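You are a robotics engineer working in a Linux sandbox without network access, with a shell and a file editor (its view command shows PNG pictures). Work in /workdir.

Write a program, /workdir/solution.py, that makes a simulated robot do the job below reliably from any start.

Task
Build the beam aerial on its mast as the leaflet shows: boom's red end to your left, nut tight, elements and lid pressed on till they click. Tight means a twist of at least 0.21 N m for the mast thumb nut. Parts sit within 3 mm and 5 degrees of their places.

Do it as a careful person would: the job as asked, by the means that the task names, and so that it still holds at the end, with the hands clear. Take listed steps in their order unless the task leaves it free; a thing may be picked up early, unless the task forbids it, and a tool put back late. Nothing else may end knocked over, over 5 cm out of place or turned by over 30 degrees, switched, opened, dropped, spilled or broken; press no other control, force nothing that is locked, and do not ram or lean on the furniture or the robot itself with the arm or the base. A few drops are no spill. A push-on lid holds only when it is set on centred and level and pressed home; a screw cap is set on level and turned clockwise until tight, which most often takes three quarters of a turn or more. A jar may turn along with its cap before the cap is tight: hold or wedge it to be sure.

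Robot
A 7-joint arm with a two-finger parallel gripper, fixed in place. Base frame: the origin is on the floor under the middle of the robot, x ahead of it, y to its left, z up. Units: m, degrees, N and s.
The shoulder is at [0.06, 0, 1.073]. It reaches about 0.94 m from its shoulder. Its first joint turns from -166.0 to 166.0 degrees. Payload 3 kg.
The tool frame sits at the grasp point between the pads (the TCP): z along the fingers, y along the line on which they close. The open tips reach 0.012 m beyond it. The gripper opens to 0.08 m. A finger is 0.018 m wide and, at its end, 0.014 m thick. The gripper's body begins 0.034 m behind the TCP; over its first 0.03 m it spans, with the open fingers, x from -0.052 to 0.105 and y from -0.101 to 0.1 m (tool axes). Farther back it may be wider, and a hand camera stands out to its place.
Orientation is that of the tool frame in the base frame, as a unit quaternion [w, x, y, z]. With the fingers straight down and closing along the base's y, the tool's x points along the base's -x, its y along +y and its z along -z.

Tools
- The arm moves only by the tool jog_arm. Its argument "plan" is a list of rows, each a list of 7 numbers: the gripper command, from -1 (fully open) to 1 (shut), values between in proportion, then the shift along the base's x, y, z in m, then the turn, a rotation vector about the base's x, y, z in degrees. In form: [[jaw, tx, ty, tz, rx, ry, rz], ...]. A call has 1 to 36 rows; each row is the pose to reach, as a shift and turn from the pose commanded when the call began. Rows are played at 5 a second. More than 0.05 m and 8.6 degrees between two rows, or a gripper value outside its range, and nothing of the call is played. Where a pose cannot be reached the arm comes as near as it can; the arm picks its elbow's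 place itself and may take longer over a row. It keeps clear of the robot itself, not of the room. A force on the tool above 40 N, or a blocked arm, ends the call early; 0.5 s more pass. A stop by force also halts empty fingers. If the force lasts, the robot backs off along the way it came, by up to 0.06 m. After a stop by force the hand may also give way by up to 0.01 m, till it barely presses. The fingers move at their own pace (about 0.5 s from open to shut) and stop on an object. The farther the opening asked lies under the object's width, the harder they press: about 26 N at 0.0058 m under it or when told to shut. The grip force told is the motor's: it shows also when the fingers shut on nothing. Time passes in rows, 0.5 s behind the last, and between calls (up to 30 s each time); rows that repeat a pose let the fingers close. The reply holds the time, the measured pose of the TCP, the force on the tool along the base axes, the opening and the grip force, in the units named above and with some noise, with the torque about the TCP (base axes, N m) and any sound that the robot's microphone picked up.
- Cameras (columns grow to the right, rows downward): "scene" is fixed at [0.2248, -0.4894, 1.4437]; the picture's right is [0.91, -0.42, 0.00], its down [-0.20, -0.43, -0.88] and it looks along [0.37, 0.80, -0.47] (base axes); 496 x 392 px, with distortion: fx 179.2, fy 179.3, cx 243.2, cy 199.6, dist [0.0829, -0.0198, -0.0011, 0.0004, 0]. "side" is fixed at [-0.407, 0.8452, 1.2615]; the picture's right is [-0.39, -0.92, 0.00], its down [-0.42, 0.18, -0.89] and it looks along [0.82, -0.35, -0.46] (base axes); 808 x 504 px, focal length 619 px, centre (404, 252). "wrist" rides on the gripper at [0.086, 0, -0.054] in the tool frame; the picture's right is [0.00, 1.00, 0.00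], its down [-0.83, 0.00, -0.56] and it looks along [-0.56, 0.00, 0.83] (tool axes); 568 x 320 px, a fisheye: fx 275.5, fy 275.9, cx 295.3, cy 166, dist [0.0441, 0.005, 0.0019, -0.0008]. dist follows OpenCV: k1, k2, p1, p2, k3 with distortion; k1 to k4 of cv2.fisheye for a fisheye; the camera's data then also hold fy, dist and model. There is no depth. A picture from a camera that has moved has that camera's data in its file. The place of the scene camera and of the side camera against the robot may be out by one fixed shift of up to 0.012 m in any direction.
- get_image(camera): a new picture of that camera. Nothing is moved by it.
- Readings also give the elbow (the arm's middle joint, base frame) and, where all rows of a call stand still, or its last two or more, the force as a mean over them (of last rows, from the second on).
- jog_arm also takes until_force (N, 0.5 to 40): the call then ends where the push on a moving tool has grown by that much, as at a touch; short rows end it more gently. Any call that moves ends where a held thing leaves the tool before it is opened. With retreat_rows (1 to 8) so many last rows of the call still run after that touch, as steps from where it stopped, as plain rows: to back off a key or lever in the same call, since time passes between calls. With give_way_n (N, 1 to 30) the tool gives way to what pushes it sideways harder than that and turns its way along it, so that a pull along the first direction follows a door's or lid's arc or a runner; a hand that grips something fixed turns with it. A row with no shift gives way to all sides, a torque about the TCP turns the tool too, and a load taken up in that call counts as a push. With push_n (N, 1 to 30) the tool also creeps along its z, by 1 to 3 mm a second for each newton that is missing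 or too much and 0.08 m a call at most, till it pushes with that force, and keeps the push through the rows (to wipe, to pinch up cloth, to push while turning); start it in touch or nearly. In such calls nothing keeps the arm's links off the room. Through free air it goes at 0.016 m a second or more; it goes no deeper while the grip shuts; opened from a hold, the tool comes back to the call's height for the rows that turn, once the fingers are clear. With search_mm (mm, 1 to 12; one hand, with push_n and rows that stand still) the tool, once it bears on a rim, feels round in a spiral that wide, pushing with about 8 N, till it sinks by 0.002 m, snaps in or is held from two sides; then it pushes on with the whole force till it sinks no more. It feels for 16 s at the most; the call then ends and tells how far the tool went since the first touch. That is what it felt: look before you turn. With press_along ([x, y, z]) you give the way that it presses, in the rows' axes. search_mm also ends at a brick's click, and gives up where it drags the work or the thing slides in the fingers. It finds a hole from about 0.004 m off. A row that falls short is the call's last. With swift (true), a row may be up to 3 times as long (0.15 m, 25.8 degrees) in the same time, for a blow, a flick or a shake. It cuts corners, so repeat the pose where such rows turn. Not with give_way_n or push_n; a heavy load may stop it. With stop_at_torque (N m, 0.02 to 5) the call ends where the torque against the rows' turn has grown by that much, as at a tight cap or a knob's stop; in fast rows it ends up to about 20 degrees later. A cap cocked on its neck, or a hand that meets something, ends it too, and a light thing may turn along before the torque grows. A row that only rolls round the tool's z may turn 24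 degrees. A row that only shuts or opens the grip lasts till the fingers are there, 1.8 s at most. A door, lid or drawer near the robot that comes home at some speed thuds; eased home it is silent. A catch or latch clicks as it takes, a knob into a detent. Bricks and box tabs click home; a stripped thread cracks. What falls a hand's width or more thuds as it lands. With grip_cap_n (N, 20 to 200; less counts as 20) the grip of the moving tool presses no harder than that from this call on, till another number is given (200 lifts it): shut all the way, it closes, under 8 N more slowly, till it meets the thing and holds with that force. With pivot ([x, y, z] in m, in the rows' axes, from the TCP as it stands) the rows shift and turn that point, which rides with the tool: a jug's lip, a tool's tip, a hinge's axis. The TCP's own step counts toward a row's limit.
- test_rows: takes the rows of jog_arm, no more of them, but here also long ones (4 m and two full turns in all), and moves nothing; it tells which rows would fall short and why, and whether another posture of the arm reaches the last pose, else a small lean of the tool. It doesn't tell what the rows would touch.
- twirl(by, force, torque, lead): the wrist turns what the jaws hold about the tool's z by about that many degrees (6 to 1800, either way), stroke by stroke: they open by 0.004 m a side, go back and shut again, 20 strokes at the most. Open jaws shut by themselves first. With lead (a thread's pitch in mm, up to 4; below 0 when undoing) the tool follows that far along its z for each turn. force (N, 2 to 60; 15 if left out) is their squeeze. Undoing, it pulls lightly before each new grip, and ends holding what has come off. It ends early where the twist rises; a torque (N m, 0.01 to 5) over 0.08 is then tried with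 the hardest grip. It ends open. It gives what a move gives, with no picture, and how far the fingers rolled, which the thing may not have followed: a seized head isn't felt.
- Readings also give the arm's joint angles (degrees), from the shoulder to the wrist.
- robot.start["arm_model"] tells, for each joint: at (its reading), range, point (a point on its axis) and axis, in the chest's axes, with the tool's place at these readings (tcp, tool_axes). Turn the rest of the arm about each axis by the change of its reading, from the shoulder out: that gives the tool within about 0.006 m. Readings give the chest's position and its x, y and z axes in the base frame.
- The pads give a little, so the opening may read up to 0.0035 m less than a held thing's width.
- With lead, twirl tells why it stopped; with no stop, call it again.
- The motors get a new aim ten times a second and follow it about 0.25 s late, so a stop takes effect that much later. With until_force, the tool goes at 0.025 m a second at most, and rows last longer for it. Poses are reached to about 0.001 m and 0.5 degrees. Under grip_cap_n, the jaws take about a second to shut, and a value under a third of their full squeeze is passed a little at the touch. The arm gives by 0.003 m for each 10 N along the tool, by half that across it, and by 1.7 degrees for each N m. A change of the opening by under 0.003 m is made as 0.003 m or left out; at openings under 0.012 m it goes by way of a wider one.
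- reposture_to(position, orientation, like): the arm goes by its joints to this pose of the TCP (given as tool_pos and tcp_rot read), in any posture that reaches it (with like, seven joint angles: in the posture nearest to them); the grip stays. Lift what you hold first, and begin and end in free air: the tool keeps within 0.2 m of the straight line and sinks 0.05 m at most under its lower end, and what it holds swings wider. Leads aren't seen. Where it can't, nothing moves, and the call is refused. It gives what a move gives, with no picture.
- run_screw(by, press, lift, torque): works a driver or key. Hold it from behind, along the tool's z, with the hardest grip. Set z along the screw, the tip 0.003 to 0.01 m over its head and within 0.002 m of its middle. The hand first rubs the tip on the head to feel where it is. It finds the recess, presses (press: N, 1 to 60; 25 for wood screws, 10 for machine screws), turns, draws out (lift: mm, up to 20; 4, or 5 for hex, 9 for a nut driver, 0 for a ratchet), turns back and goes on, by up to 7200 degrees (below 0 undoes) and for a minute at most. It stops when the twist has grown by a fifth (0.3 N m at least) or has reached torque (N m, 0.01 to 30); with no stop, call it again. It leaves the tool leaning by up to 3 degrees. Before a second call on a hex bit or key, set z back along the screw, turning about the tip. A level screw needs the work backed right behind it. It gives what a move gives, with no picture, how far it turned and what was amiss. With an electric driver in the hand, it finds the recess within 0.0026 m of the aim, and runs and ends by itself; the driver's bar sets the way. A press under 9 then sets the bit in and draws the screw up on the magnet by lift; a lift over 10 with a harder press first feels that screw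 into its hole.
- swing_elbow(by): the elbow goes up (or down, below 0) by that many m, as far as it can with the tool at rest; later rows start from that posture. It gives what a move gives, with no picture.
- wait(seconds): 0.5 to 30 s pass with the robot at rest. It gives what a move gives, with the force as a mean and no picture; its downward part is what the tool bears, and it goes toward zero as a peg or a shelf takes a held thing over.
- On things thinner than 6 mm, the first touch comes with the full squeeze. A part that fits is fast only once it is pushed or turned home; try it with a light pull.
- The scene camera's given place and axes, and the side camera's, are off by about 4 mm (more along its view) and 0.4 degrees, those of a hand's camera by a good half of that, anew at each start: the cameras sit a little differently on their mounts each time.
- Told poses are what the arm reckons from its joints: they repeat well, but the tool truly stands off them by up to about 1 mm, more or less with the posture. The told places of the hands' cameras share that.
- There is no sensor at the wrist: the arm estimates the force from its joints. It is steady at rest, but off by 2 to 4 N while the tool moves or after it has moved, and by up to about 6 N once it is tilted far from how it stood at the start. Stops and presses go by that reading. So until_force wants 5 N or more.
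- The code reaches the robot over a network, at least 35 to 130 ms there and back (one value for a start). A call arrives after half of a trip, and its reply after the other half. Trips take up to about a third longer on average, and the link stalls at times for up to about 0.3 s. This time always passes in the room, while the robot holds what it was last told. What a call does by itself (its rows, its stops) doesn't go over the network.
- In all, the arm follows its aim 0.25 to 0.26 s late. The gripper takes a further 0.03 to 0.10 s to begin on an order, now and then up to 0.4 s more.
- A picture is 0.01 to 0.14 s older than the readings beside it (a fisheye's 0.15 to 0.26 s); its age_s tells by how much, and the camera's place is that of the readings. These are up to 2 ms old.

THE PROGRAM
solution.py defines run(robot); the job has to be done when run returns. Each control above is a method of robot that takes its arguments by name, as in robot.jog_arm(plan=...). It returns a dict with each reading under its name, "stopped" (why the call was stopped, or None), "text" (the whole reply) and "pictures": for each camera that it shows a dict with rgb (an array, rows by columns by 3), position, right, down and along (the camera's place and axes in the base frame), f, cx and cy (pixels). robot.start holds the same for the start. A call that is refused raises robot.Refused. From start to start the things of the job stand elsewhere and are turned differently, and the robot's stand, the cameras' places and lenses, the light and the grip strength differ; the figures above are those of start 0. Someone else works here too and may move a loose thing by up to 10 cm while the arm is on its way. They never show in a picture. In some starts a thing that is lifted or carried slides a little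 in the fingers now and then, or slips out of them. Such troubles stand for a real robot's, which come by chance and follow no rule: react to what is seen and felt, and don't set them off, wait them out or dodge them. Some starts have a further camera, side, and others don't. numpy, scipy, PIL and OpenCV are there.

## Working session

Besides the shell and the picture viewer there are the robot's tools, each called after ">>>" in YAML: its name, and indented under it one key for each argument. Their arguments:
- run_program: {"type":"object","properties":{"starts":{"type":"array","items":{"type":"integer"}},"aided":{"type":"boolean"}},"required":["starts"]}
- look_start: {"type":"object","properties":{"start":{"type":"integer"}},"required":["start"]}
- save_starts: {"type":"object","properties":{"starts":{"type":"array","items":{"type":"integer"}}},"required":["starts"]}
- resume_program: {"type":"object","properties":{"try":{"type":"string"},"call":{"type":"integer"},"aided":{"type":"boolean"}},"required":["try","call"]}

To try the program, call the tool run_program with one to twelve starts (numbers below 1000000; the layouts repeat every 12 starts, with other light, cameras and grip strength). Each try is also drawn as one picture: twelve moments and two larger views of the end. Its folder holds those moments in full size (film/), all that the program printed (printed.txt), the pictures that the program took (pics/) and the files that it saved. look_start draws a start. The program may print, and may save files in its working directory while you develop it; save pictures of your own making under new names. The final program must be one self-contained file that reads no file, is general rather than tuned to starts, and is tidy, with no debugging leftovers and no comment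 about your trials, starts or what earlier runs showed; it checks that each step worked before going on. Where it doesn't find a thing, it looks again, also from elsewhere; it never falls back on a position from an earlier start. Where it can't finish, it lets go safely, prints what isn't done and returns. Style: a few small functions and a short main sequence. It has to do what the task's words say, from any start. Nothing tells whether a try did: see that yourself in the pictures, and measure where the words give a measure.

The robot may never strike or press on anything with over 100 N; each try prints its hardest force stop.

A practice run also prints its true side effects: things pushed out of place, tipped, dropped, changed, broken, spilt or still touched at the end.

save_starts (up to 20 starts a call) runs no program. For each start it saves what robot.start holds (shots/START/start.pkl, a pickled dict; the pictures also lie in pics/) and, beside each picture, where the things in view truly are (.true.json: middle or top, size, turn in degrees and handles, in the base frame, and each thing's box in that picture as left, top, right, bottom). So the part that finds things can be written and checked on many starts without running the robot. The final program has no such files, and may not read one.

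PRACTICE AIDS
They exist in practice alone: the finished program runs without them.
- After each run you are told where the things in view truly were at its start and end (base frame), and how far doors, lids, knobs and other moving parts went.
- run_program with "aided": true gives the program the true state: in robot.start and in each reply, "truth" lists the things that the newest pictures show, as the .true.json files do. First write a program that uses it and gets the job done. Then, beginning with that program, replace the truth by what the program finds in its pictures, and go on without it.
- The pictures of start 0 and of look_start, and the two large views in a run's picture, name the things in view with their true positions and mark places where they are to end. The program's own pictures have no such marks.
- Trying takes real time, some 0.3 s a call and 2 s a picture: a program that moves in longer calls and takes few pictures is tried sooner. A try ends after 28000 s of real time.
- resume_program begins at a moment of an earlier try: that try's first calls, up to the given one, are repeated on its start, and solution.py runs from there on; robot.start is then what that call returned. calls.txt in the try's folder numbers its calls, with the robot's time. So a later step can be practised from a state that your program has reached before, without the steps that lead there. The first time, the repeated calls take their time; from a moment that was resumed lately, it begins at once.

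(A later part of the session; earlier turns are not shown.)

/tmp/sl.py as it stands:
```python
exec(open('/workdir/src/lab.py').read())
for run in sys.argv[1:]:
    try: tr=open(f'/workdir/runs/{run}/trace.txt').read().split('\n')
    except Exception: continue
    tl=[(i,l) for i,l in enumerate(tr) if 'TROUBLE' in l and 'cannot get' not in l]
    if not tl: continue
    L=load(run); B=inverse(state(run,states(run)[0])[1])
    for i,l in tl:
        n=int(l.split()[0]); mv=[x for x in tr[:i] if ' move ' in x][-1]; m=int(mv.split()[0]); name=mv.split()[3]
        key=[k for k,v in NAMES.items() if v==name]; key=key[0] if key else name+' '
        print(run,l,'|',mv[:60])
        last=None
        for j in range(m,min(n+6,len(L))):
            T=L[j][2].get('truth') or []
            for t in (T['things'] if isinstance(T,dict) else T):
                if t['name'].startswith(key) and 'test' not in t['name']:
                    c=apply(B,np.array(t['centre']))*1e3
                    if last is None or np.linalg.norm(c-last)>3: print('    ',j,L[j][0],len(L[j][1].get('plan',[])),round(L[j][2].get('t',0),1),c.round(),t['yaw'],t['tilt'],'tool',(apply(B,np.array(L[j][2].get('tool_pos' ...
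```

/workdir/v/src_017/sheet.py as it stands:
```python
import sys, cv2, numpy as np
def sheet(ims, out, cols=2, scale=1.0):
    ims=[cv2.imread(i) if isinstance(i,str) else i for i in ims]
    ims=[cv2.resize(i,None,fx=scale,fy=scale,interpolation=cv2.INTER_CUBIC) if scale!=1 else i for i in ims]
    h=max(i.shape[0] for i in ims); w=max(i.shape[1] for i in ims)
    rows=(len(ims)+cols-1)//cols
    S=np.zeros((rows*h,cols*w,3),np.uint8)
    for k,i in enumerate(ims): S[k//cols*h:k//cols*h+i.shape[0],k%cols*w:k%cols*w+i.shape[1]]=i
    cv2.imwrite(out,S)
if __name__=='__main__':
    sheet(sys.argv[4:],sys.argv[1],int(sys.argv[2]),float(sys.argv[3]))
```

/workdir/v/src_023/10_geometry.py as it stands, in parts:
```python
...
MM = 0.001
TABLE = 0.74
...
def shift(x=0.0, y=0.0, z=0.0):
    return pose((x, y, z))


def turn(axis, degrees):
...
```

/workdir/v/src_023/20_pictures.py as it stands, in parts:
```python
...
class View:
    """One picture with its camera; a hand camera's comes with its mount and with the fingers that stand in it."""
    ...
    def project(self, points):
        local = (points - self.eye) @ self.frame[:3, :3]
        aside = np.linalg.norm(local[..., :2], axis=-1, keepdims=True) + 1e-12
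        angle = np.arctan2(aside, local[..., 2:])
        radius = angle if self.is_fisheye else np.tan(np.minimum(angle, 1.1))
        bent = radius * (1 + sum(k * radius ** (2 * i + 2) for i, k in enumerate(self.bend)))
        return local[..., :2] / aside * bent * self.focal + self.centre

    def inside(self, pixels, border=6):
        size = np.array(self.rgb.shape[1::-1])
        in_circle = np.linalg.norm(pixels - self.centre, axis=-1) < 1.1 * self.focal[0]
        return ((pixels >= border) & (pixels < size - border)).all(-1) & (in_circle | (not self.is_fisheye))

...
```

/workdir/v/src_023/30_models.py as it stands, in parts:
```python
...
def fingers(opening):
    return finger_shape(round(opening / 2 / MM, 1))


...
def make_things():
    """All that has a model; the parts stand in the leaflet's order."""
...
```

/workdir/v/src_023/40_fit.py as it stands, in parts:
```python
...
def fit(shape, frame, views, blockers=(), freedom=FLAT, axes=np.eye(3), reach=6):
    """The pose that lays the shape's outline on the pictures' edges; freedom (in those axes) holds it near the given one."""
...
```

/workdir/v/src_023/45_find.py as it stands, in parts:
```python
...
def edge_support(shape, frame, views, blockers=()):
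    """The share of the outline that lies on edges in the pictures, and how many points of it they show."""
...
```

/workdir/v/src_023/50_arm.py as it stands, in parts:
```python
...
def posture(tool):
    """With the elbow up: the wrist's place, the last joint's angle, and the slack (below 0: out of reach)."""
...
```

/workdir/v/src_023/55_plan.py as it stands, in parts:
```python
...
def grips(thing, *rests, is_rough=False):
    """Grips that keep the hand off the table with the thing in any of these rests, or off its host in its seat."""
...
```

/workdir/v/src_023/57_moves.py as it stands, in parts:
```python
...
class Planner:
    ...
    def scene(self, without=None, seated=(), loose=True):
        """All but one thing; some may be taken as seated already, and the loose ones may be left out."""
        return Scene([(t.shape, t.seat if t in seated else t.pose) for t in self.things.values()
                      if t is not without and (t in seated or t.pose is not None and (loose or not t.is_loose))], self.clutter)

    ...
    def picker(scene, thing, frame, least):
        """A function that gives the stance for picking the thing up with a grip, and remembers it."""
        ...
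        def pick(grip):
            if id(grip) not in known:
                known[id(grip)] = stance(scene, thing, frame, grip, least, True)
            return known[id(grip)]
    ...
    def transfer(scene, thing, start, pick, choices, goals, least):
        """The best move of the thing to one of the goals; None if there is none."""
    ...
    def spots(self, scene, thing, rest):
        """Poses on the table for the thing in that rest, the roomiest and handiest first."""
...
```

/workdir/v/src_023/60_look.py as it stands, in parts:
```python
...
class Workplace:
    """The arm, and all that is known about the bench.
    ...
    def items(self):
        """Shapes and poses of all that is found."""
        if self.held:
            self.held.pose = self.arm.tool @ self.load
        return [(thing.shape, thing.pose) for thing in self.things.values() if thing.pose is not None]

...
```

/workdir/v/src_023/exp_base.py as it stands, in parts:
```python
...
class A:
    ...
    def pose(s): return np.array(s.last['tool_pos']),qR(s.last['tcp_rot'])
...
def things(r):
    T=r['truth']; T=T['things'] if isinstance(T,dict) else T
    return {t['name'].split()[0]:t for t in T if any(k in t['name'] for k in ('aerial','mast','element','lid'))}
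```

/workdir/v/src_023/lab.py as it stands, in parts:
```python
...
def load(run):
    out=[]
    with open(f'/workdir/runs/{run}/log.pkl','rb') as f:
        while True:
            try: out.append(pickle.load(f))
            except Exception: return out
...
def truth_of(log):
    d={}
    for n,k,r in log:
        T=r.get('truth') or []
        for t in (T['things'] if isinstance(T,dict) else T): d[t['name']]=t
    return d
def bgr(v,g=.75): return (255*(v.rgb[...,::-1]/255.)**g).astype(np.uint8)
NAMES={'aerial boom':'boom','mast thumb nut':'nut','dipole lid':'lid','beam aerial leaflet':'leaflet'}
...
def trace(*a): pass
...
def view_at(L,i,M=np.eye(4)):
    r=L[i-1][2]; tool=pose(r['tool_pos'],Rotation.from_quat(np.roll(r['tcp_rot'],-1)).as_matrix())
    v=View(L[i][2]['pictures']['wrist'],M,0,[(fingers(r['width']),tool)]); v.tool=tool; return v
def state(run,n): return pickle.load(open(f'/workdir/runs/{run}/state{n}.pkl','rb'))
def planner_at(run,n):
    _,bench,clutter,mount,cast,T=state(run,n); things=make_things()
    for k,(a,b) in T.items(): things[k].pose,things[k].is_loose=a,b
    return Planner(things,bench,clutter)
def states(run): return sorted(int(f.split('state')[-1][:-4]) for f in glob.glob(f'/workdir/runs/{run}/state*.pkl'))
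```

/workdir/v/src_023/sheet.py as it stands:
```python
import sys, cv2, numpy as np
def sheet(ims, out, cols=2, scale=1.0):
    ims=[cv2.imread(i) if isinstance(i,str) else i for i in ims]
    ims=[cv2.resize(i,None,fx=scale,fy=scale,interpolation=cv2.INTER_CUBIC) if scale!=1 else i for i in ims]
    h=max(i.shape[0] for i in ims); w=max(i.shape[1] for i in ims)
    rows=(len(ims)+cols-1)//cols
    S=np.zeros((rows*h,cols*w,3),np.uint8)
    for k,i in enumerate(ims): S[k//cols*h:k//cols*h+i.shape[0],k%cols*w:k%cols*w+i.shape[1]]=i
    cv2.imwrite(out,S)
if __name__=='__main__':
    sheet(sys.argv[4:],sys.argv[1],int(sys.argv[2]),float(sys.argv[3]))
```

```bash
cd /workdir && export OMP_NUM_THREADS=1 OPENBLAS_NUM_THREADS=1 && for s in 50 51 52 55; do echo == $s; n=$(grep 'MONKEY lid' runs/024_start$s/trace.txt | cut -d' ' -f1); python3 /tmp/mk.py 024_start$s lid $n | grep -v search | awk 'NR<=26' | cut -c1-130; done; echo; python3 /tmp/mk.py 024_start52 black 100 | awk 'NR<=34' | cut -c1-130
```

```text
== 50
538 1215 MONKEY lid [117.6 742.  813.8][  39.1 -155.4    7.1] || [-264. -135.   66.] y-152.0 t30
540 1217 TROUBLE monkey dropped the lid || [-282. -204.    6.] y32.0 t180
566 1254 find lid 0.76 at [-280. -203.    0.] up [0. 0. 1.] || [-282. -204.    6.] y32.0 t180
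566 1254 move lid MOUNT 0 lean 0 0 w38 a180.0 open 52 52 cost 0.0 0.3 || [-282. -204.    6.] y32.0 t180
609 1401 TROUBLE the lid part did not go onto its seat || [-137.    0.  106.] y133.0 t177
638 1449 find lid 0.75 at [-280. -203.    0.] up [0. 0. 1.] || [-281. -204.    6.] y33.0 t180
638 1449 move lid MOUNT 0 lean -5 -5 w38 a172.0 open 52 52 cost 0.0 0.0 || [-281. -204.    6.] y33.0 t180
681 1597 TROUBLE the lid part did not go onto its seat || [-140.   -0.  106.] y135.0 t176
710 1645 find lid 0.76 at [-279. -203.    0.] up [0. 0. 1.] || [-280. -204.    6.] y34.0 t180
710 1645 move lid MOUNT 0 lean -5 -5 w38 a172.0 open 52 52 cost 0.0 0.0 || [-280. -204.    6.] y34.0 t180
753 1793 TROUBLE the lid part did not go onto its seat || [-137.    1.  106.] y-46.0 t178
783 1844 find lid 0.76 at [-279. -202.    0.] up [0. 0. 1.] || [-280. -204.    6.] y34.0 t180
783 1844 move lid MOUNT 0 lean -5 -5 w38 a172.0 open 52 52 cost 0.0 0.0 || [-280. -204.    6.] y34.0 t180
826 1992 TROUBLE the lid part did not go onto its seat || [-137.   -0.  108.] y-46.0 t179
856 2043 find lid 0.75 at [-279. -203.    0.] up [0. 0. 1.] || [-280. -204.    6.] y34.0 t180
856 2043 move lid MOUNT 0 lean -5 -5 w32 a172.0 open 46 42 cost 0.0 1.1 || [-280. -204.    6.] y34.0 t180
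899 2189 TROUBLE the lid part did not go onto its seat || [-134.    1.  105.] y-45.0 t180
928 2237 find lid 0.77 at [-278. -201.    0.] up [0. 0. 1.] || [-279. -202.    6.] y33.0 t180
928 2237 move lid MOUNT 0 lean -5 -5 w32 a172.0 open 46 42 cost 0.0 1.0 || [-279. -202.    6.] y33.0 t180
971 2384 TROUBLE the lid part did not go onto its seat || [-135.    1.  106.] y-45.0 t180
1000 2432 find lid 0.74 at [-276. -200.   13.] up [-0. -0. -1.] || [-277. -202.    6.] y34.0 t180
1000 2432 move lid rest 2 lean -30 60 w38 a100.0 open 52 52 cost 0.9 0.0 || [-277. -202.    6.] y34.0 t180
1014 2459 down lid False [-0.3  0.  -0.7][0. 0. 0.] || [ -72. -194.   17.] y-41.0 t95
1018 2462 move lid rest 1 lean -40 50 w38 a79.0 open 52 52 cost 0.0 0.0 || [ -73. -194.   16.] y-17.0 t90
1032 2485 down lid True [ 0.6 -0.1  1.1][0. 0. 0.] || [ -75. -196.    6.] y134.0 t1
1036 2489 move lid MOUNT 0 lean -5 -5 w38 a172.0 open 52 52 cost 0.0 0.0 || [ -75. -196.    6.] y134.0 t0
== 51
737 1423 MONKEY lid [268.9 588.8 809.5][  16.5 -114.2   10.7] || [-199. -186.   67.] y16.0 t65
739 1426 TROUBLE monkey dropped the lid || [-187. -144.    6.] y-167.0 t180
765 1465 find lid 0.62 at [-186. -144.   13.] up [ 0.  0. -1.] || [-187. -144.    6.] y-167.0 t180
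765 1465 move lid rest 2 lean 0 0 w38 a180.0 open 52 52 cost 0.0 0.0 || [-187. -144.    6.] y-167.0 t180
775 1488 TROUBLE the part slipped out of the fingers || [-181. -149.    6.] y-40.0 t180
801 1528 find lid 0.57 at [-181. -148.   13.] up [-0.  0. -1.] || [-181. -149.    6.] y-40.0 t180
801 1528 move lid rest 2 lean 15 15 w32 a149.0 open 46 46 cost 0.0 0.0 || [-181. -149.    6.] y-40.0 t180
810 1544 TROUBLE the part slipped out of the fingers || [-181. -147.    6.] y-40.0 t180
836 1583 find lid 0.57 at [-180. -147.    0.] up [0. 0. 1.] || [-181. -147.    6.] y-40.0 t180
836 1583 move lid MOUNT 0 lean 0 0 w32 a180.0 open 46 42 cost 0.0 1.0 || [-181. -147.    6.] y-40.0 t180
879 1731 TROUBLE the lid part did not go onto its seat || [-132.   -4.  107.] y-45.0 t179
908 1778 find lid 0.56 at [-179. -146.   13.] up [ 0. -0. -1.] || [-180. -147.    6.] y-40.0 t180
908 1778 move lid rest 2 lean 15 15 w32 a149.0 open 46 46 cost 2.0 0.0 || [-180. -147.    6.] y-40.0 t180
918 1799 TROUBLE the part slipped out of the fingers || [-180. -149.    6.] y104.0 t179
945 1841 find lid 0.60 at [-179. -148.   13.] up [ 0.  0. -1.] || [-180. -149.    6.] y104.0 t180
945 1841 move lid rest 2 lean 0 0 w32 a180.0 open 46 46 cost 0.0 0.0 || [-180. -149.    6.] y104.0 t180
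958 1863 TROUBLE the part slipped out of the fingers || [-181. -151.    6.] y137.0 t180
984 1902 find lid 0.55 at [-180. -150.   13.] up [ 0. -0. -1.] || [-181. -151.    6.] y137.0 t180
984 1902 move lid rest 2 lean 15 15 w32 a149.0 open 46 46 cost 0.0 0.0 || [-181. -151.    6.] y137.0 t180
999 1932 down lid True [-0.3  0.4  0.9][0. 0. 0.] || [-181. -150.    7.] y-44.0 t178
1003 1935 move lid rest 2 lean 50 -40 w38 a79.0 open 52 52 cost 0.0 0.0 || [-180. -149.    6.] y-44.0 t180
1017 1959 down lid False [ 0.2 -0.2 -0.1][0. 0. 0.] || [-157. -181.   16.] y-127.0 t90
1021 1963 move lid rest 1 lean 65 -25 w38 a57.0 open 52 52 cost 0.0 1.1 || [-157. -181.   16.] y-44.0 t90
1036 1990 down lid False [ 0.3  0.6 -0.3][0. 0. 0.] || [-151. -180.    6.] y16.0 t0
1040 1993 move lid MOUNT 0 lean 0 0 w38 a180.0 open 52 52 cost 0.0 0.0 || [-151. -180.    6.] y16.0 t0
== 52
797 1656 MONKEY lid [462.9 398.7 821.6][  15.4 -127.2    7.7] || [ 160. -136.   75.] y14.0 t57
799 1658 TROUBLE monkey dropped the lid || [ 150. -153.    6.] y18.0 t0
825 1695 find lid 0.61 at [ 149. -153.    0.] up [0. 0. 1.] || [ 150. -153.    6.] y18.0 t0
825 1695 move lid MOUNT 0 lean 0 0 w38 a180.0 open 52 52 cost 0.0 0.0 || [ 150. -153.    6.] y18.0 t0
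== 55
513 1080 MONKEY lid [549.3 435.8 803.4][  77.6 -131.8   20.6] || [ 117. -197.   58.] y-120.0 t30
515 1083 TROUBLE monkey dropped the lid || [  85. -255.    6.] y67.0 t180
541 1120 find lid 0.61 at [  86. -255.   13.] up [ 0.  0. -1.] || [  85. -255.    6.] y67.0 t180
541 1120 move lid rest 2 lean 0 0 w38 a180.0 open 52 52 cost 0.0 0.0 || [  85. -255.    6.] y67.0 t180
555 1148 down lid False [ 0.   0.4 -0. ][0. 0. 0.] || [  88. -194.    6.] y-1.0 t179
559 1151 move lid rest 2 lean 0 0 w38 a180.0 open 52 52 cost 0.0 0.0 || [  88. -194.    6.] y-1.0 t180
573 1172 down lid False [-0.4 -1.  -0.1][0. 0. 0.] || [  88. -195.    6.] y0.0 t179
577 1175 move lid rest 2 lean 0 0 w38 a180.0 open 52 52 cost 0.0 0.0 || [  89. -196.    6.] y-2.0 t180
591 1196 down lid True [ 0.4  0.5 -0.3][0. 0. 0.] || [  89. -194.    6.] y0.0 t179
595 1200 move lid rest 2 lean 0 0 w32 a180.0 open 46 46 cost 0.0 0.0 || [  89. -194.    6.] y0.0 t180
609 1223 down lid False [0.2 0.4 0.3][0. 0. 0.] || [  90. -194.    6.] y-1.0 t179
613 1226 move lid rest 2 lean 0 0 w32 a180.0 open 46 46 cost 0.0 0.0 || [  90. -194.    6.] y-1.0 t180
627 1247 down lid True [0.5 0.  0.9][0. 0. 0.] || [  90. -195.    7.] y0.0 t179
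631 1251 move lid rest 2 lean 0 0 w38 a180.0 open 52 52 cost 0.0 0.0 || [  90. -195.    6.] y0.0 t180
645 1274 down lid False [ 0.6 -0.1  0.1][0. 0. 0.] || [  90. -194.    7.] y1.0 t179
649 1278 move lid rest 2 lean 0 0 w38 a180.0 open 52 52 cost 0.0 0.0 || [  90. -194.    6.] y0.0 t180
663 1299 down lid True [ 0.1 -0.4 -0.4][0. 0. 0.] || [  89. -194.    7.] y1.0 t179
667 1302 move lid rest 2 lean 20 20 w32 a138.0 open 46 46 cost 0.0 0.0 || [  89. -194.    6.] y1.0 t180
682 1332 down lid True [0.2 0.  0.2][0. 0. 0.] || [  89. -193.    7.] y0.0 t179
686 1336 move lid rest 2 lean 20 20 w32 a138.0 open 46 46 cost 0.0 0.0 || [  89. -193.    6.] y0.0 t180
700 1357 down lid True [-0.2 -0.2 -0.3][0. 0. 0.] || [  88. -194.    7.] y1.0 t179
704 1360 TROUBLE the hand cannot get at the lid part || [  88. -194.    6.] y1.0 t180
731 1402 find lid 0.68 at [  89. -194.    0.] up [0. 0. 1.] || [  88. -194.    6.] y1.0 t180
731 1402 move lid MOUNT 0 lean 0 0 w38 a180.0 open 52 52 cost 2.0 0.0 || [  88. -194.    6.] y1.0 t180
775 1553 TROUBLE the lid part did not go onto its seat || [-143.    7.  108.] y-2.0 t180
804 1601 find lid 0.69 at [  89. -194.   13.] up [-0.  0. -1.] || [  88. -193.    6.] y1.0 t180

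120 231 find black 0.59 at [-95. -92.   0.] up [0. 0. 1.] || [-95. -93.  17.] y129.0 t0
170 486 move black MOUNT 0 lean -25 -25 w32 a152.0 open 46 38 cost 0.6 1.2 || [-95. -93.  17.] y129.0 t0
180 502 MONKEY black [281.9 586.3 838.2][  46.9 -132.7   17.3] || [ -97. -137.   89.] y129.0 t65
182 504 TROUBLE monkey dropped the black || [-135. -218.   18.] y-27.0 t117
208 540 find black 0.29 at [-138. -217.    0.] up [0. 0. 1.] || [-135. -218.   18.] y-27.0 t117
232 583 find black 0.29 at [-122. -210.   16.] up [-1. -0.  0.] || [-135. -218.   18.] y-27.0 t117
256 632 find black 0.29 at [-123. -213.   16.] up [-1. -0.  0.] || [-135. -218.   18.] y-27.0 t117
256 632 TROUBLE the black part was not found || [-135. -218.   18.] y-27.0 t117
282 689 find black 0.30 at [-123. -212.   16.] up [-1.  0. -0.] || [-135. -218.   18.] y-27.0 t117
306 732 find black 0.28 at [-122. -210.   16.] up [-1.  0. -0.] || [-135. -218.   18.] y-27.0 t117
330 781 find black 0.29 at [-123. -212.   16.] up [-1. -0.  0.] || [-135. -218.   18.] y-27.0 t117
330 781 TROUBLE the black part was not found || [-135. -218.   18.] y-27.0 t117
356 839 find black 0.32 at [-123. -213.   16.] up [-1.  0. -0.] || [-135. -218.   18.] y-27.0 t117
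380 882 find black 0.28 at [-122. -210.   16.] up [-1. -0.  0.] || [-135. -218.   18.] y-27.0 t117
404 930 find black 0.30 at [-123. -213.   16.] up [-1.  0. -0.] || [-135. -218.   18.] y-27.0 t117
404 930 TROUBLE the black part was not found || [-135. -218.   18.] y-27.0 t117
430 987 find black 0.31 at [-139. -218.    0.] up [0. 0. 1.] || [-135. -218.   18.] y-27.0 t117
454 1030 find black 0.28 at [-122. -210.   16.] up [-1.  0. -0.] || [-135. -218.   18.] y-27.0 t117
478 1079 find black 0.28 at [-155. -222.   16.] up [-1. -0. -0.] || [-135. -218.   18.] y-27.0 t117
478 1079 TROUBLE the black part was not found || [-135. -218.   18.] y-27.0 t117
504 1136 find black 0.35 at [-124. -212.   16.] up [-1. -0.  0.] || [-135. -218.   18.] y-27.0 t117
528 1178 find black 0.30 at [-122. -210.   16.] up [-1.  0. -0.] || [-135. -218.   18.] y-27.0 t117
552 1226 find black 0.30 at [-123. -213.   16.] up [-1. -0.  0.] || [-135. -218.   18.] y-27.0 t117
552 1226 move black rest 1 lean 50 -40 w38 a72.0 open 52 52 cost 0.7 1.2 || [-135. -218.   18.] y-27.0 t117
567 1275 down black True [-0.2  0.7  8.2][0. 0. 0.] || [-123. -194.   22.] y-76.0 t26
571 1278 move black MOUNT 0 lean 0 0 w32 a198.0 open 46 38 cost 0.0 1.4 || [-125. -192.   17.] y-76.0 t0
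590 1318 search black -0.5mm 0.3mm [ 0.  -0.4 -1.1] snap  it sank and bears again, or is h || [-145.   -9.   81.] y-46.0 t0
799 1658 TROUBLE monkey dropped the lid || [-144.   -8.   81.] y-46.0 t0
```

```bash
cd /workdir && cat /tmp/sv.py /tmp/nm.py /tmp/crop.py; grep -h MONKEY runs/024_start5[0125]/trace.txt; export OMP_NUM_THREADS=1; for s in 50 51 52 55; do python3 /tmp/mk.py 024_start$s nut | grep -A2 'monkey dropped the nut' | cut -c1-130;  python3 /tmp/mk.py 024_start$s black | grep -A2 'monkey dropped the black' | cut -c1-130; done
```

```text
exec(open('/workdir/src/lab.py').read())
# replays the search of a survey whose 8 pictures end at that call; compares with the truth
import types
for a in sys.argv[1:]:
    run,n=a.split(':'); n=int(n); L=load(run); S=states(run); st=max([s for s in S if s<n-20],default=None)
    p=Workplace.__new__(Workplace); p.held=None; p.things=make_things()
    _,p.bench,p.clutter,p.mount,p.cast,T=state(run,st if st is not None else S[0])
    if st is not None:
        for k,(x,y) in T.items(): p.things[k].pose,p.things[k].is_loose=x,y
    idx=[j for j in range(n+1) if L[j][0]=='get_image'][-8:]
    V=[]
    for j in idx:
        v=view_at(L,j,p.mount); v.tones-=np.float32(p.cast); V.append(v)
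    tr=truth_of(L[:n+1]); C={NAMES.get(k,k.split()[0] if 'element' in k else None):t for k,t in tr.items()}; out=[]
    def trace(_,name,merit,frame):
        e=np.linalg.norm(apply(frame,p.things[name].shape.middle)[:2]-C[name]['centre'][:2])*1e3 if frame is not None and name in C and name!='leaflet' else 0
        out.append(f'{name[:3]} {merit:.2f}'+(f' !!{e:.0f}mm' if e>4 else ''))
    t0=time.time(); p.search(V,[t for t in p.things.values() if t.is_loose or t.pose is None],.43); print(a,round(time.time()-t0),' '.join(out)); del L
exec(open('/workdir/src/lab.py').read())
for a in sys.argv[1:]:
    run,n=a.split(':'); P=planner_at(run,int(n)); t0=time.time(); m=P.next_move(); g=m.grip; T=inverse(P.bench)@m.thing.pose@g.aim
    print(a,round(time.time()-t0,1),m.thing.name,m.mounts,g.is_rough,'w %.1f span %.1f area %d'%(g.width*1e3,g.span*1e3,g.area),'tcp',T[:3,3],'z',T[:3,2],'x',T[:3,0],m.pick,apply(inverse(P.bench),m.goal[:3,3]))
exec(open('/workdir/src/lab.py').read())
# crop.py RUN:CALL:prefix ... : the last 8 pictures around the true place of that thing
rows=[]
for a in sys.argv[1:]:
    run,n,name=a.split(':'); n=int(n); L=load(run); M=state(run,states(run)[0])[3]
    c=np.array([t for k,t in truth_of(L[:n+1]).items() if k.startswith(name)][0]['centre']); ims=[]
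    for j in [j for j in range(n+1) if L[j][0]=='get_image'][-8:]:
        v=view_at(L,j,M); q=v.project(c); im=cv2.getRectSubPix(bgr(v),(70,70),tuple(map(float,q)))*v.inside(q,0); im=cv2.resize(im.astype(np.uint8),None,fx=2,fy=2); cv2.circle(im,(70,70),2,(0,0,255),-1); ims.append(im)
    rows.append(np.hstack(ims)); del L
cv2.imwrite('/tmp/v.png',np.vstack(rows))
74 153 MONKEY nut [465.6 381.6 817.7][  16.5 -123.8    8.3]
191 631 MONKEY black [244.9 605.7 823.7][  58.8 -129.4   20.9]
538 1215 MONKEY lid [117.6 742.  813.8][  39.1 -155.4    7.1]
90 183 MONKEY nut [616.4 322.2 812.2][  59.3 -139.6   15.9]
286 667 MONKEY black [376.  535.9 825.6][  57.8 -124.9   24.3]
737 1423 MONKEY lid [268.9 588.8 809.5][  16.5 -114.2   10.7]
91 186 MONKEY nut [413.4 450.  807.6][149.7  51.4 -54.1]
180 502 MONKEY black [281.9 586.3 838.2][  46.9 -132.7   17.3]
797 1656 MONKEY lid [462.9 398.7 821.6][  15.4 -127.2    7.7]
91 183 MONKEY nut [549.9 447.8 802.7][  28.1 -147.5    7.4]
223 592 MONKEY black [317.6 477.8 831.6][ 93.8 -86.1  56.4]
513 1080 MONKEY lid [549.3 435.8 803.4][  77.6 -131.8   20.6]
76 155 TROUBLE monkey dropped the nut || [  86. -172.    7.] y171.0 t0
102 192 find nut 0.66 at [  87. -172.    0.] up [0. 0. 1.] || [  86. -172.    7.] y171.0 t0
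102 192 move nut rest 0 lean -15 -15 w27 a77.0 open 33 41 cost 2.3 0.6 || [  86. -172.    7.] y171.0 t0
193 633 TROUBLE monkey dropped the black || [ -29. -157.   16.] y150.0 t90
219 669 find black 0.45 at [ -12. -151.   16.] up [-1.  0. -0.] || [ -29. -157.   16.] y150.0 t90
219 669 move black rest 1 lean 50 -40 w38 a72.0 open 52 52 cost 0.0 0.5 || [ -29. -157.   16.] y150.0 t90
92 186 TROUBLE monkey dropped the nut || [ 224. -245.   13.] y24.0 t90
118 224 find nut 0.67 at [ 218. -242.   13.] up [-1. -0. -0.] || [ 224. -245.   13.] y24.0 t90
118 224 move nut rest 1 lean 0 0 w27 a80.0 open 41 41 cost 0.0 0.0 || [ 224. -245.   13.] y24.0 t90
288 669 TROUBLE monkey dropped the black || [ -17. -180.   16.] y178.0 t90
314 706 find black 0.51 at [ -29. -191.   16.] up [-1. -0. -0.] || [ -17. -180.   16.] y178.0 t90
314 706 move black rest 1 lean 10 10 w38 a112.0 open 52 52 cost 0.0 0.0 || [ -17. -180.   16.] y178.0 t90
93 189 TROUBLE monkey dropped the nut || [  49. -121.    7.] y-64.0 t0
120 231 find nut 0.77 at [  49. -121.    0.] up [0. 0. 1.] || [  49. -121.    7.] y-64.0 t0
120 231 move nut MOUNT 0 lean 0 0 w27 a80.0 open 41 41 cost 1.7 0.0 || [  49. -121.    7.] y-64.0 t0
182 504 TROUBLE monkey dropped the black || [-135. -218.   18.] y-27.0 t117
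208 540 find black 0.29 at [-138. -217.    0.] up [0. 0. 1.] || [-135. -218.   18.] y-27.0 t117
232 583 find black 0.29 at [-122. -210.   16.] up [-1. -0.  0.] || [-135. -218.   18.] y-27.0 t117
93 186 TROUBLE monkey dropped the nut || [  77. -204.    7.] y40.0 t0
119 224 find nut 0.32 at [-383.  206.    0.] up [0. 0. 1.] || [  77. -204.    7.] y40.0 t0
143 270 find nut 0.79 at [  78. -204.    0.] up [0. 0. 1.] || [  77. -204.    7.] y40.0 t0
225 595 TROUBLE monkey dropped the black || [-110. -223.   17.] y-21.0 t0
251 632 find black 0.46 at [-108. -224.    0.] up [0. 0. 1.] || [-110. -223.   17.] y-21.0 t0
251 632 move black MOUNT 0 lean 0 0 w32 a198.0 open 46 38 cost 0.0 1.4 || [-110. -223.   17.] y-21.0 t0
```

```bash
cd /workdir && export OMP_NUM_THREADS=1 OPENBLAS_NUM_THREADS=1 && cat > /tmp/crop2.py <<'E'
exec(open('/workdir/src/lab.py').read())
def load_to(run,nmax):
    out=[]
    with open(f'/workdir/runs/{run}/log.pkl','rb') as f:
        while len(out)<=nmax:
            try: out.append(pickle.load(f))
            except Exception: break
    return out
rows=[]
for a in sys.argv[1:]:
    run,n,name=a.split(':'); n=int(n); L=load_to(run,n+4); M=state(run,states(run)[0])[3]
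    c=np.array([t for k,t in truth_of(L[:n+1]).items() if name in k][0]['centre']); ims=[]
    for j in [j for j in range(n+5) if L[j][0]=='get_image'][-9:]:
        v=view_at(L,j,M); q=v.project(c); d=np.linalg.norm(v.eye-c); w=int(0.06/d*275)//2*2
        im=cv2.getRectSubPix(bgr(v,.6),(w,w),tuple(map(float,q)))*v.inside(q,0); im=cv2.resize(im.astype(np.uint8),(150,150),interpolation=cv2.INTER_CUBIC); ims.append(im)
    rows.append(np.hstack(ims)); del L
cv2.imwrite('/tmp/v.png',np.vstack(rows))
E
python3 /tmp/crop2.py 024_start50:566:lid 024_start51:836:lid 024_start55:731:lid 024_start52:825:lid 024_start49:121:nut 024_start48:170:nut 024_start50:102:nut 024_start53:154:nut
```

```text
(no output)
```

View /tmp/v.png

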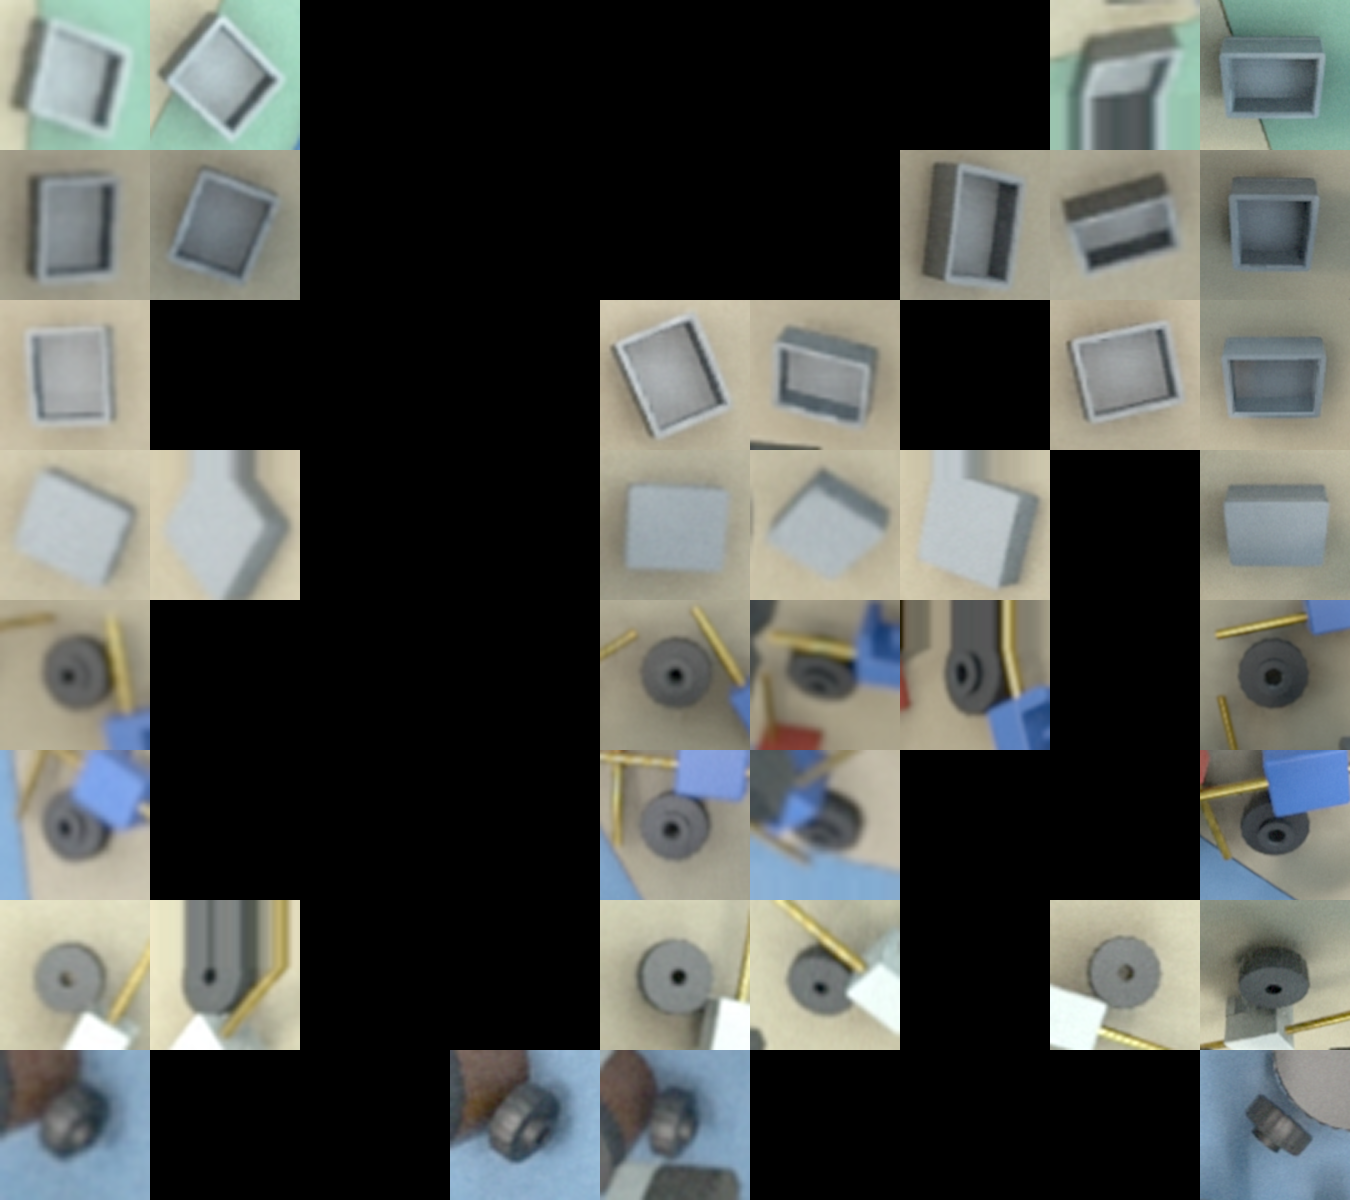

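```bash
cd /workdir && export OMP_NUM_THREADS=1 OPENBLAS_NUM_THREADS=1 && cat > /tmp/mkset.py <<'E'
exec(open('/workdir/src/lab.py').read())
# dataset of surveys: pictures, known items, truth of nut/lid/black
import os,re
os.makedirs('/tmp/set',exist_ok=True)
for run in sys.argv[1:]:
    tr=[l.split() for l in open(f'/workdir/runs/{run}/trace.txt')]
    ends=sorted({int(w[0]) for w in tr if w[2]=='find'}); S=states(run)
    buf=[]; T={}; last=None; seen=set()
    with open(f'/workdir/runs/{run}/log.pkl','rb') as f:
        for i in itertools.count():
            try: n,k,r=pickle.load(f)
            except Exception: break
            T.update(truth_of([(n,k,r)]))
            if n=='get_image': buf=(buf+[(last,r['pictures']['wrist'])])[-8:]
            if 'tool_pos' in r: last={q:r[q] for q in ('tool_pos','tcp_rot','width')}
            if i in ends:
                st=i if i in S else min([s for s in S if s>i] or [S[-1]])
                C={NAMES.get(q,q.split()[0] if 'element' in q else None):t for q,t in T.items()}
                key=tuple((tuple(np.round(np.array(C[q]['centre'])/.02)),C[q]['tilt']//30) for q in ('nut','lid','black') if q in C)
                first=i==ends[0]
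                if key in seen and np.random.rand()<.6: continue
                seen.add(key)
                pickle.dump((buf,state(run,st),C,[w[3] for w in tr if w[2]=='find' and int(w[0])==i]),open(f'/tmp/set/{run}_{i}.pkl','wb'))
E
(python3 /tmp/mkset.py $(cd runs; ls -d 024_* 022_start2*) & python3 /tmp/mkset.py $(cd runs; ls -d 023_* 022_start3*); wait); ls /tmp/set | wc -l; du -sh /tmp/set; df -h /tmp /workdir | tail -2
```

```text
105
445M	/tmp/set
/dev/vda        252G  7.7G   74G  10% /
/dev/vda        252G  7.7G   74G  10% /
```

```bash
cd /workdir && export OMP_NUM_THREADS=1 OPENBLAS_NUM_THREADS=1 && cat > /tmp/setlib.py <<'E'
exec(open('/workdir/src/lab.py').read())
import os
def load_set(f):
    buf,(n,bench,clutter,mount,cast,T),C,finds=pickle.load(open(f,'rb'))
    p=Workplace.__new__(Workplace); p.held=None; p.things=THINGS; p.bench,p.clutter,p.mount,p.cast=bench,clutter,mount,cast
    for k,(x,y) in T.items(): p.things[k].pose,p.things[k].is_loose=x,y
    V=[]
    for r,pic in buf:
        tool=pose(r['tool_pos'],Rotation.from_quat(np.roll(r['tcp_rot'],-1)).as_matrix())
        V.append(View(pic,mount,cast,[(fingers(r['width']),tool)]))
    return p,V,C,finds
THINGS=make_things()
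FILES=sorted(glob.glob('/tmp/set/*.pkl'))
if len(sys.argv)>1 and sys.argv[1] in '01': FILES=FILES[int(sys.argv[1])::2]
E
cat > /tmp/e1.py <<'E'
exec(open('/tmp/setlib.py').read())
for f in FILES:
    p,V,C,finds=load_set(f)
    for name in ('nut','lid'):
        if name not in finds or name not in C or C[name]['centre'][2]>.76 or C[name]['tilt'] not in (0,1,178,179,180): continue
        th=p.things[name]; th.pose=None; out=[]
        for r in (0,2):
            F=turn('z',C[name]['yaw'])@th.rests[r]; c=C[name]['centre']; F=shift(c[0],c[1],TABLE)@F
            F=fit(th.shape,F,V,p.items()); out+=edge_support(th.shape,F,V,p.items())
        print(name,'flip' if C[name]['tilt']>90 else 'up  ',os.path.basename(f)[:-4],'%.2f %3d | %.2f %3d'%tuple(out),' ratio %.2f'%(out[2]/max(out[0],1e-3)),' ev %.0f'%((out[2]-.4)*out[3]-(out[0]-.4)*out[1]))
E
(python3 /tmp/e1.py 0 > /tmp/o0 & python3 /tmp/e1.py 1 > /tmp/o1; wait); cat /tmp/o0 /tmp/o1 | sort > /tmp/e1.out; grep flip /tmp/e1.out; for n in nut lid; do grep "$n up" /tmp/e1.out | sort -k10,10nr | head -8; grep -c "$n up" /tmp/e1.out; done
```

```text
lid flip 024_start50_566 0.83 236 | 0.82 330  ratio 0.98  ev 36
lid flip 024_start50_638 0.81 231 | 0.80 324  ratio 0.99  ev 35
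lid flip 024_start50_710 0.82 233 | 0.81 328  ratio 0.99  ev 38
lid flip 024_start50_856 0.82 230 | 0.81 323  ratio 0.99  ev 36
lid flip 024_start51_765 0.66 403 | 0.73 576  ratio 1.11  ev 87
lid flip 024_start51_908 0.59 384 | 0.68 575  ratio 1.14  ev 86
lid flip 024_start55_541 0.66 292 | 0.73 432  ratio 1.12  ev 69
lid flip 024_start55_731 0.71 409 | 0.77 592  ratio 1.09  ev 96
lid flip 024_start55_804 0.72 412 | 0.77 596  ratio 1.07  ev 90
nut flip 024_start48_170 0.70 162 | 0.68 221  ratio 0.97  ev 13
nut flip 024_start48_217 0.62 257 | 0.74 338  ratio 1.19  ev 59
nut flip 024_start48_477 0.63 290 | 0.74 391  ratio 1.18  ev 67
nut flip 024_start48_529 0.65 296 | 0.75 395  ratio 1.16  ev 65
nut flip 024_start49_121 0.68 207 | 0.65 272  ratio 0.96  ev 11
nut flip 024_start54_100 0.64 261 | 0.77 343  ratio 1.20  ev 63
nut flip 024_start54_360 0.63 258 | 0.77 345  ratio 1.21  ev 67
nut flip 024_start54_412 0.63 258 | 0.78 344  ratio 1.24  ev 72
nut flip 024_start54_438 0.64 261 | 0.76 351  ratio 1.19  ev 64
nut flip 024_start54_464 0.68 259 | 0.77 348  ratio 1.15  ev 59
nut up   022_start32_116 0.87 174 | 0.61 197  ratio 0.70  ev -41
nut up   022_start32_299 0.86 175 | 0.61 197  ratio 0.70  ev -40
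nut up   023_start41_24 0.84 279 | 0.59 361  ratio 0.70  ev -57
nut up   022_start32_169 0.71 157 | 0.49 248  ratio 0.69  ev -26
nut up   022_start32_222 0.72 161 | 0.49 250  ratio 0.69  ev -28
nut up   024_start53_24 0.85 295 | 0.58 375  ratio 0.69  ev -64
nut up   022_start29_24 0.86 279 | 0.58 362  ratio 0.67  ev -65
nut up   022_start32_92 0.72 160 | 0.48 250  ratio 0.67  ev -31
43
lid up   022_start33_90 0.84 351 | 0.72 496  ratio 0.86  ev 5
lid up   024_start54_24 0.82 412 | 0.69 576  ratio 0.85  ev -4
lid up   024_start54_360 0.82 410 | 0.70 573  ratio 0.85  ev 0
lid up   024_start54_412 0.83 414 | 0.70 577  ratio 0.85  ev -3
lid up   022_start33_434 0.81 231 | 0.68 331  ratio 0.84  ev -3
lid up   023_start42_30 0.78 435 | 0.65 616  ratio 0.84  ev -10
lid up   024_start54_100 0.82 415 | 0.69 583  ratio 0.84  ev -4
lid up   024_start54_438 0.83 420 | 0.69 590  ratio 0.84  ev -7
96
```

```bash
cd /workdir && export OMP_NUM_THREADS=1 OPENBLAS_NUM_THREADS=1 && cat > /tmp/b1.py <<'E'
exec(open('/workdir/src/lab.py').read())
for run,n,name in (('024_start54',118,'nut'),('024_start55',559,'lid')):
    P=planner_at(run,n); th=P.things[name]; now=P.scene(th)
    G=grips(th,2,1); pick=P.picker(now,th,th.pose,3*MM)
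    print(name,[(g.area,round(np.degrees(np.arcsin((th.pose@g.tool)[2,0]))),round(np.degrees(np.arcsin((th.rests[1]@g.tool)[2,0]))),bool(pick(g)),round(posture(th.pose@g.tool)[2],2)) for g in G])
    ch=[g for g in G if pick(g)]; a=b=0; S=P.spots(now,th,1)[:150]
    for goal in S:
        m=P.transfer(now,th,th.pose,pick,ch,[goal],3*MM)
        a+=bool(m); b+=bool(m and any(map(P.picker(now,th,goal,4*MM),grips(th,1,0))))
    print(len(S),a,b, [round(np.degrees(np.arcsin((th.rests[1]@g.tool)[2,0]))) for g in grips(th,1,0)])
E
python3 /tmp/b1.py
```

```text
nut [(np.float64(26.0), 50, -40, False, np.float64(0.05)), (np.float64(37.0), -30, 60, True, np.float64(1.72))]
150 1 0 [50, 55, -35, -30, -25]
lid [(np.float64(79.0), 50, -40, False, np.float64(0.03)), (np.float64(100.0), -30, 60, True, np.float64(1.43)), (np.float64(57.0), -25, 65, True, np.float64(1.68))]
150 22 0 [60, 65, -40]
```

```bash
cd /workdir && export OMP_NUM_THREADS=1 OPENBLAS_NUM_THREADS=1 && python3 /tmp/sl.py 024_start51 2>&1 | grep -A7 slipped | cut -c1-150; grep -n -A12 '^801 .* move' runs/024_start51/trace.txt | cut -c1-150
```

```text
024_start51 418 887 TROUBLE the part slipped out of the fingers | 407 863 move red rest 1 lean 0 0 w25 a270.0 open 39 39 cost 
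     407 get_image 0 0 [ 206. -185.   10.] 143.0 90 tool [  20. -790. -740.]
     417 jog_arm 4 885.6 [ 207. -184.   55.] -98.0 90 tool [ 213. -184.   60.]
     418 jog_arm 10 886.9 [ 186. -166.   12.] 123.0 180 tool [ 217. -177.   65.]
024_start51 603 1202 TROUBLE the part slipped out of the fingers | 593 1182 move yellow rest 1 lean -30 60 w25 a62.0 open 39 39
     593 get_image 0 0 [  72. -135.   10.] -43.0 90 tool [  20. -790. -740.]
     603 jog_arm 4 1202.1 [  63. -146.   10.] -40.0 92 tool [  88. -134.   67.]
024_start51 739 1426 TROUBLE monkey dropped the lid | 727 1406 move lid MOUNT 0 lean 0 0 w38 a180.0 open 52 52 cos
     727 jog_arm 3 1406.2 [-196. -181.    6.] 16.0 0 tool [184. -24. 134.]
     736 jog_arm 4 1419.1 [-196. -180.   51.] 16.0 0 tool [-196. -180.   58.]
     737 jog_arm 17 1423.2 [-199. -186.   67.] 16.0 65 tool [-195. -180.   70.]
     738 jog_arm 3 1424.6 [-187. -144.    6.] -167.0 180 tool [-206. -197.   71.]
024_start51 775 1488 TROUBLE the part slipped out of the fingers | 765 1465 move lid rest 2 lean 0 0 w38 a180.0 open 52 52 cost
     765 get_image 0 0 [-187. -144.    6.] -167.0 180 tool [  20. -790. -740.]
     774 jog_arm 4 1482.6 [-186. -145.   50.] -166.0 179 tool [-185. -145.   59.]
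     775 jog_arm 25 1488.0 [-181. -149.    6.] -40.0 180 tool [-180. -148.   66.]
024_start51 810 1544 TROUBLE the part slipped out of the fingers | 801 1528 move lid rest 2 lean 15 15 w32 a149.0 open 46 46 co
     801 get_image 0 0 [-181. -149.    6.] -40.0 180 tool [  20. -790. -740.]
024_start51 879 1731 TROUBLE the lid part did not go onto its seat | 836 1583 move lid MOUNT 0 lean 0 0 w32 a180.0 open 46 42 cos
     836 get_image 0 0 [-181. -147.    6.] -40.0 180 tool [  20. -790. -740.]
     845 jog_arm 4 1598.1 [-180. -149.   51.] -40.0 180 tool [-180. -147.   59.]
     846 jog_arm 13 1601.4 [-128.   -2.  141.] -45.0 179 tool [-128.   -1.  150.]
     849 jog_arm 5 1604.5 [-128.   -4.  110.] -45.0 180 tool [-127.   -3.  118.]
     853 jog_arm 7 1608.8 [-128.   -3.  104.] -45.0 180 tool [-128.   -2.  113.]
--
024_start51 918 1799 TROUBLE the part slipped out of the fingers | 908 1778 move lid rest 2 lean 15 15 w32 a149.0 open 46 46 co
     908 get_image 0 0 [-180. -147.    6.] -40.0 180 tool [  20. -790. -740.]
     917 jog_arm 4 1793.2 [-180. -147.   52.] -39.0 180 tool [-180. -144.   62.]
     918 jog_arm 25 1798.9 [-180. -149.    6.] 104.0 179 tool [-180. -151.   96.]
024_start51 958 1863 TROUBLE the part slipped out of the fingers | 945 1841 move lid rest 2 lean 0 0 w32 a180.0 open 46 46 cost
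     945 get_image 0 0 [-180. -149.    6.] 104.0 180 tool [  20. -790. -740.]
     954 jog_arm 4 1857.9 [-180. -149.   51.] 104.0 180 tool [-179. -148.   59.]
     958 jog_arm 3 1863.2 [-181. -151.    6.] 137.0 180 tool [-180. -150.   39.]
449:801 1528 move lid rest 2 lean 15 15 w32 a149.0 open 46 46 cost 0.0 0.0
450-801 1528 route 12 0.11 1.88 14.8mm
451-804 1537 refit lid 0.58 144.00 [ 0.3 -0.1  0. ][-0.   0.   0.2]
452-807 1541 grip lid -0.3mm 27.90 [-0.5  0.4 -0. ][-0.   0.4 -0. ]
453-809 1542 refit lid 0.46 129.00 [-0.1  0.6 -0. ][ 0.  -0.  -0.8]
454-810 1544 TROUBLE the part slipped out of the fingers
455-812 1547 route 10 0.21 1.89 17.0mm
456-815 1552 route 8 0.24 2.00 17.0mm
457-818 1556 route 7 0.20 1.25 17.0mm
458-821 1560 route 12 0.20 1.25 17.0mm
459-824 1565 route 7 0.20 1.83 17.0mm
460-827 1568 route 9 0.19 1.88 17.0mm
461-830 1573 route 13 0.15 1.87 17.0mm
```

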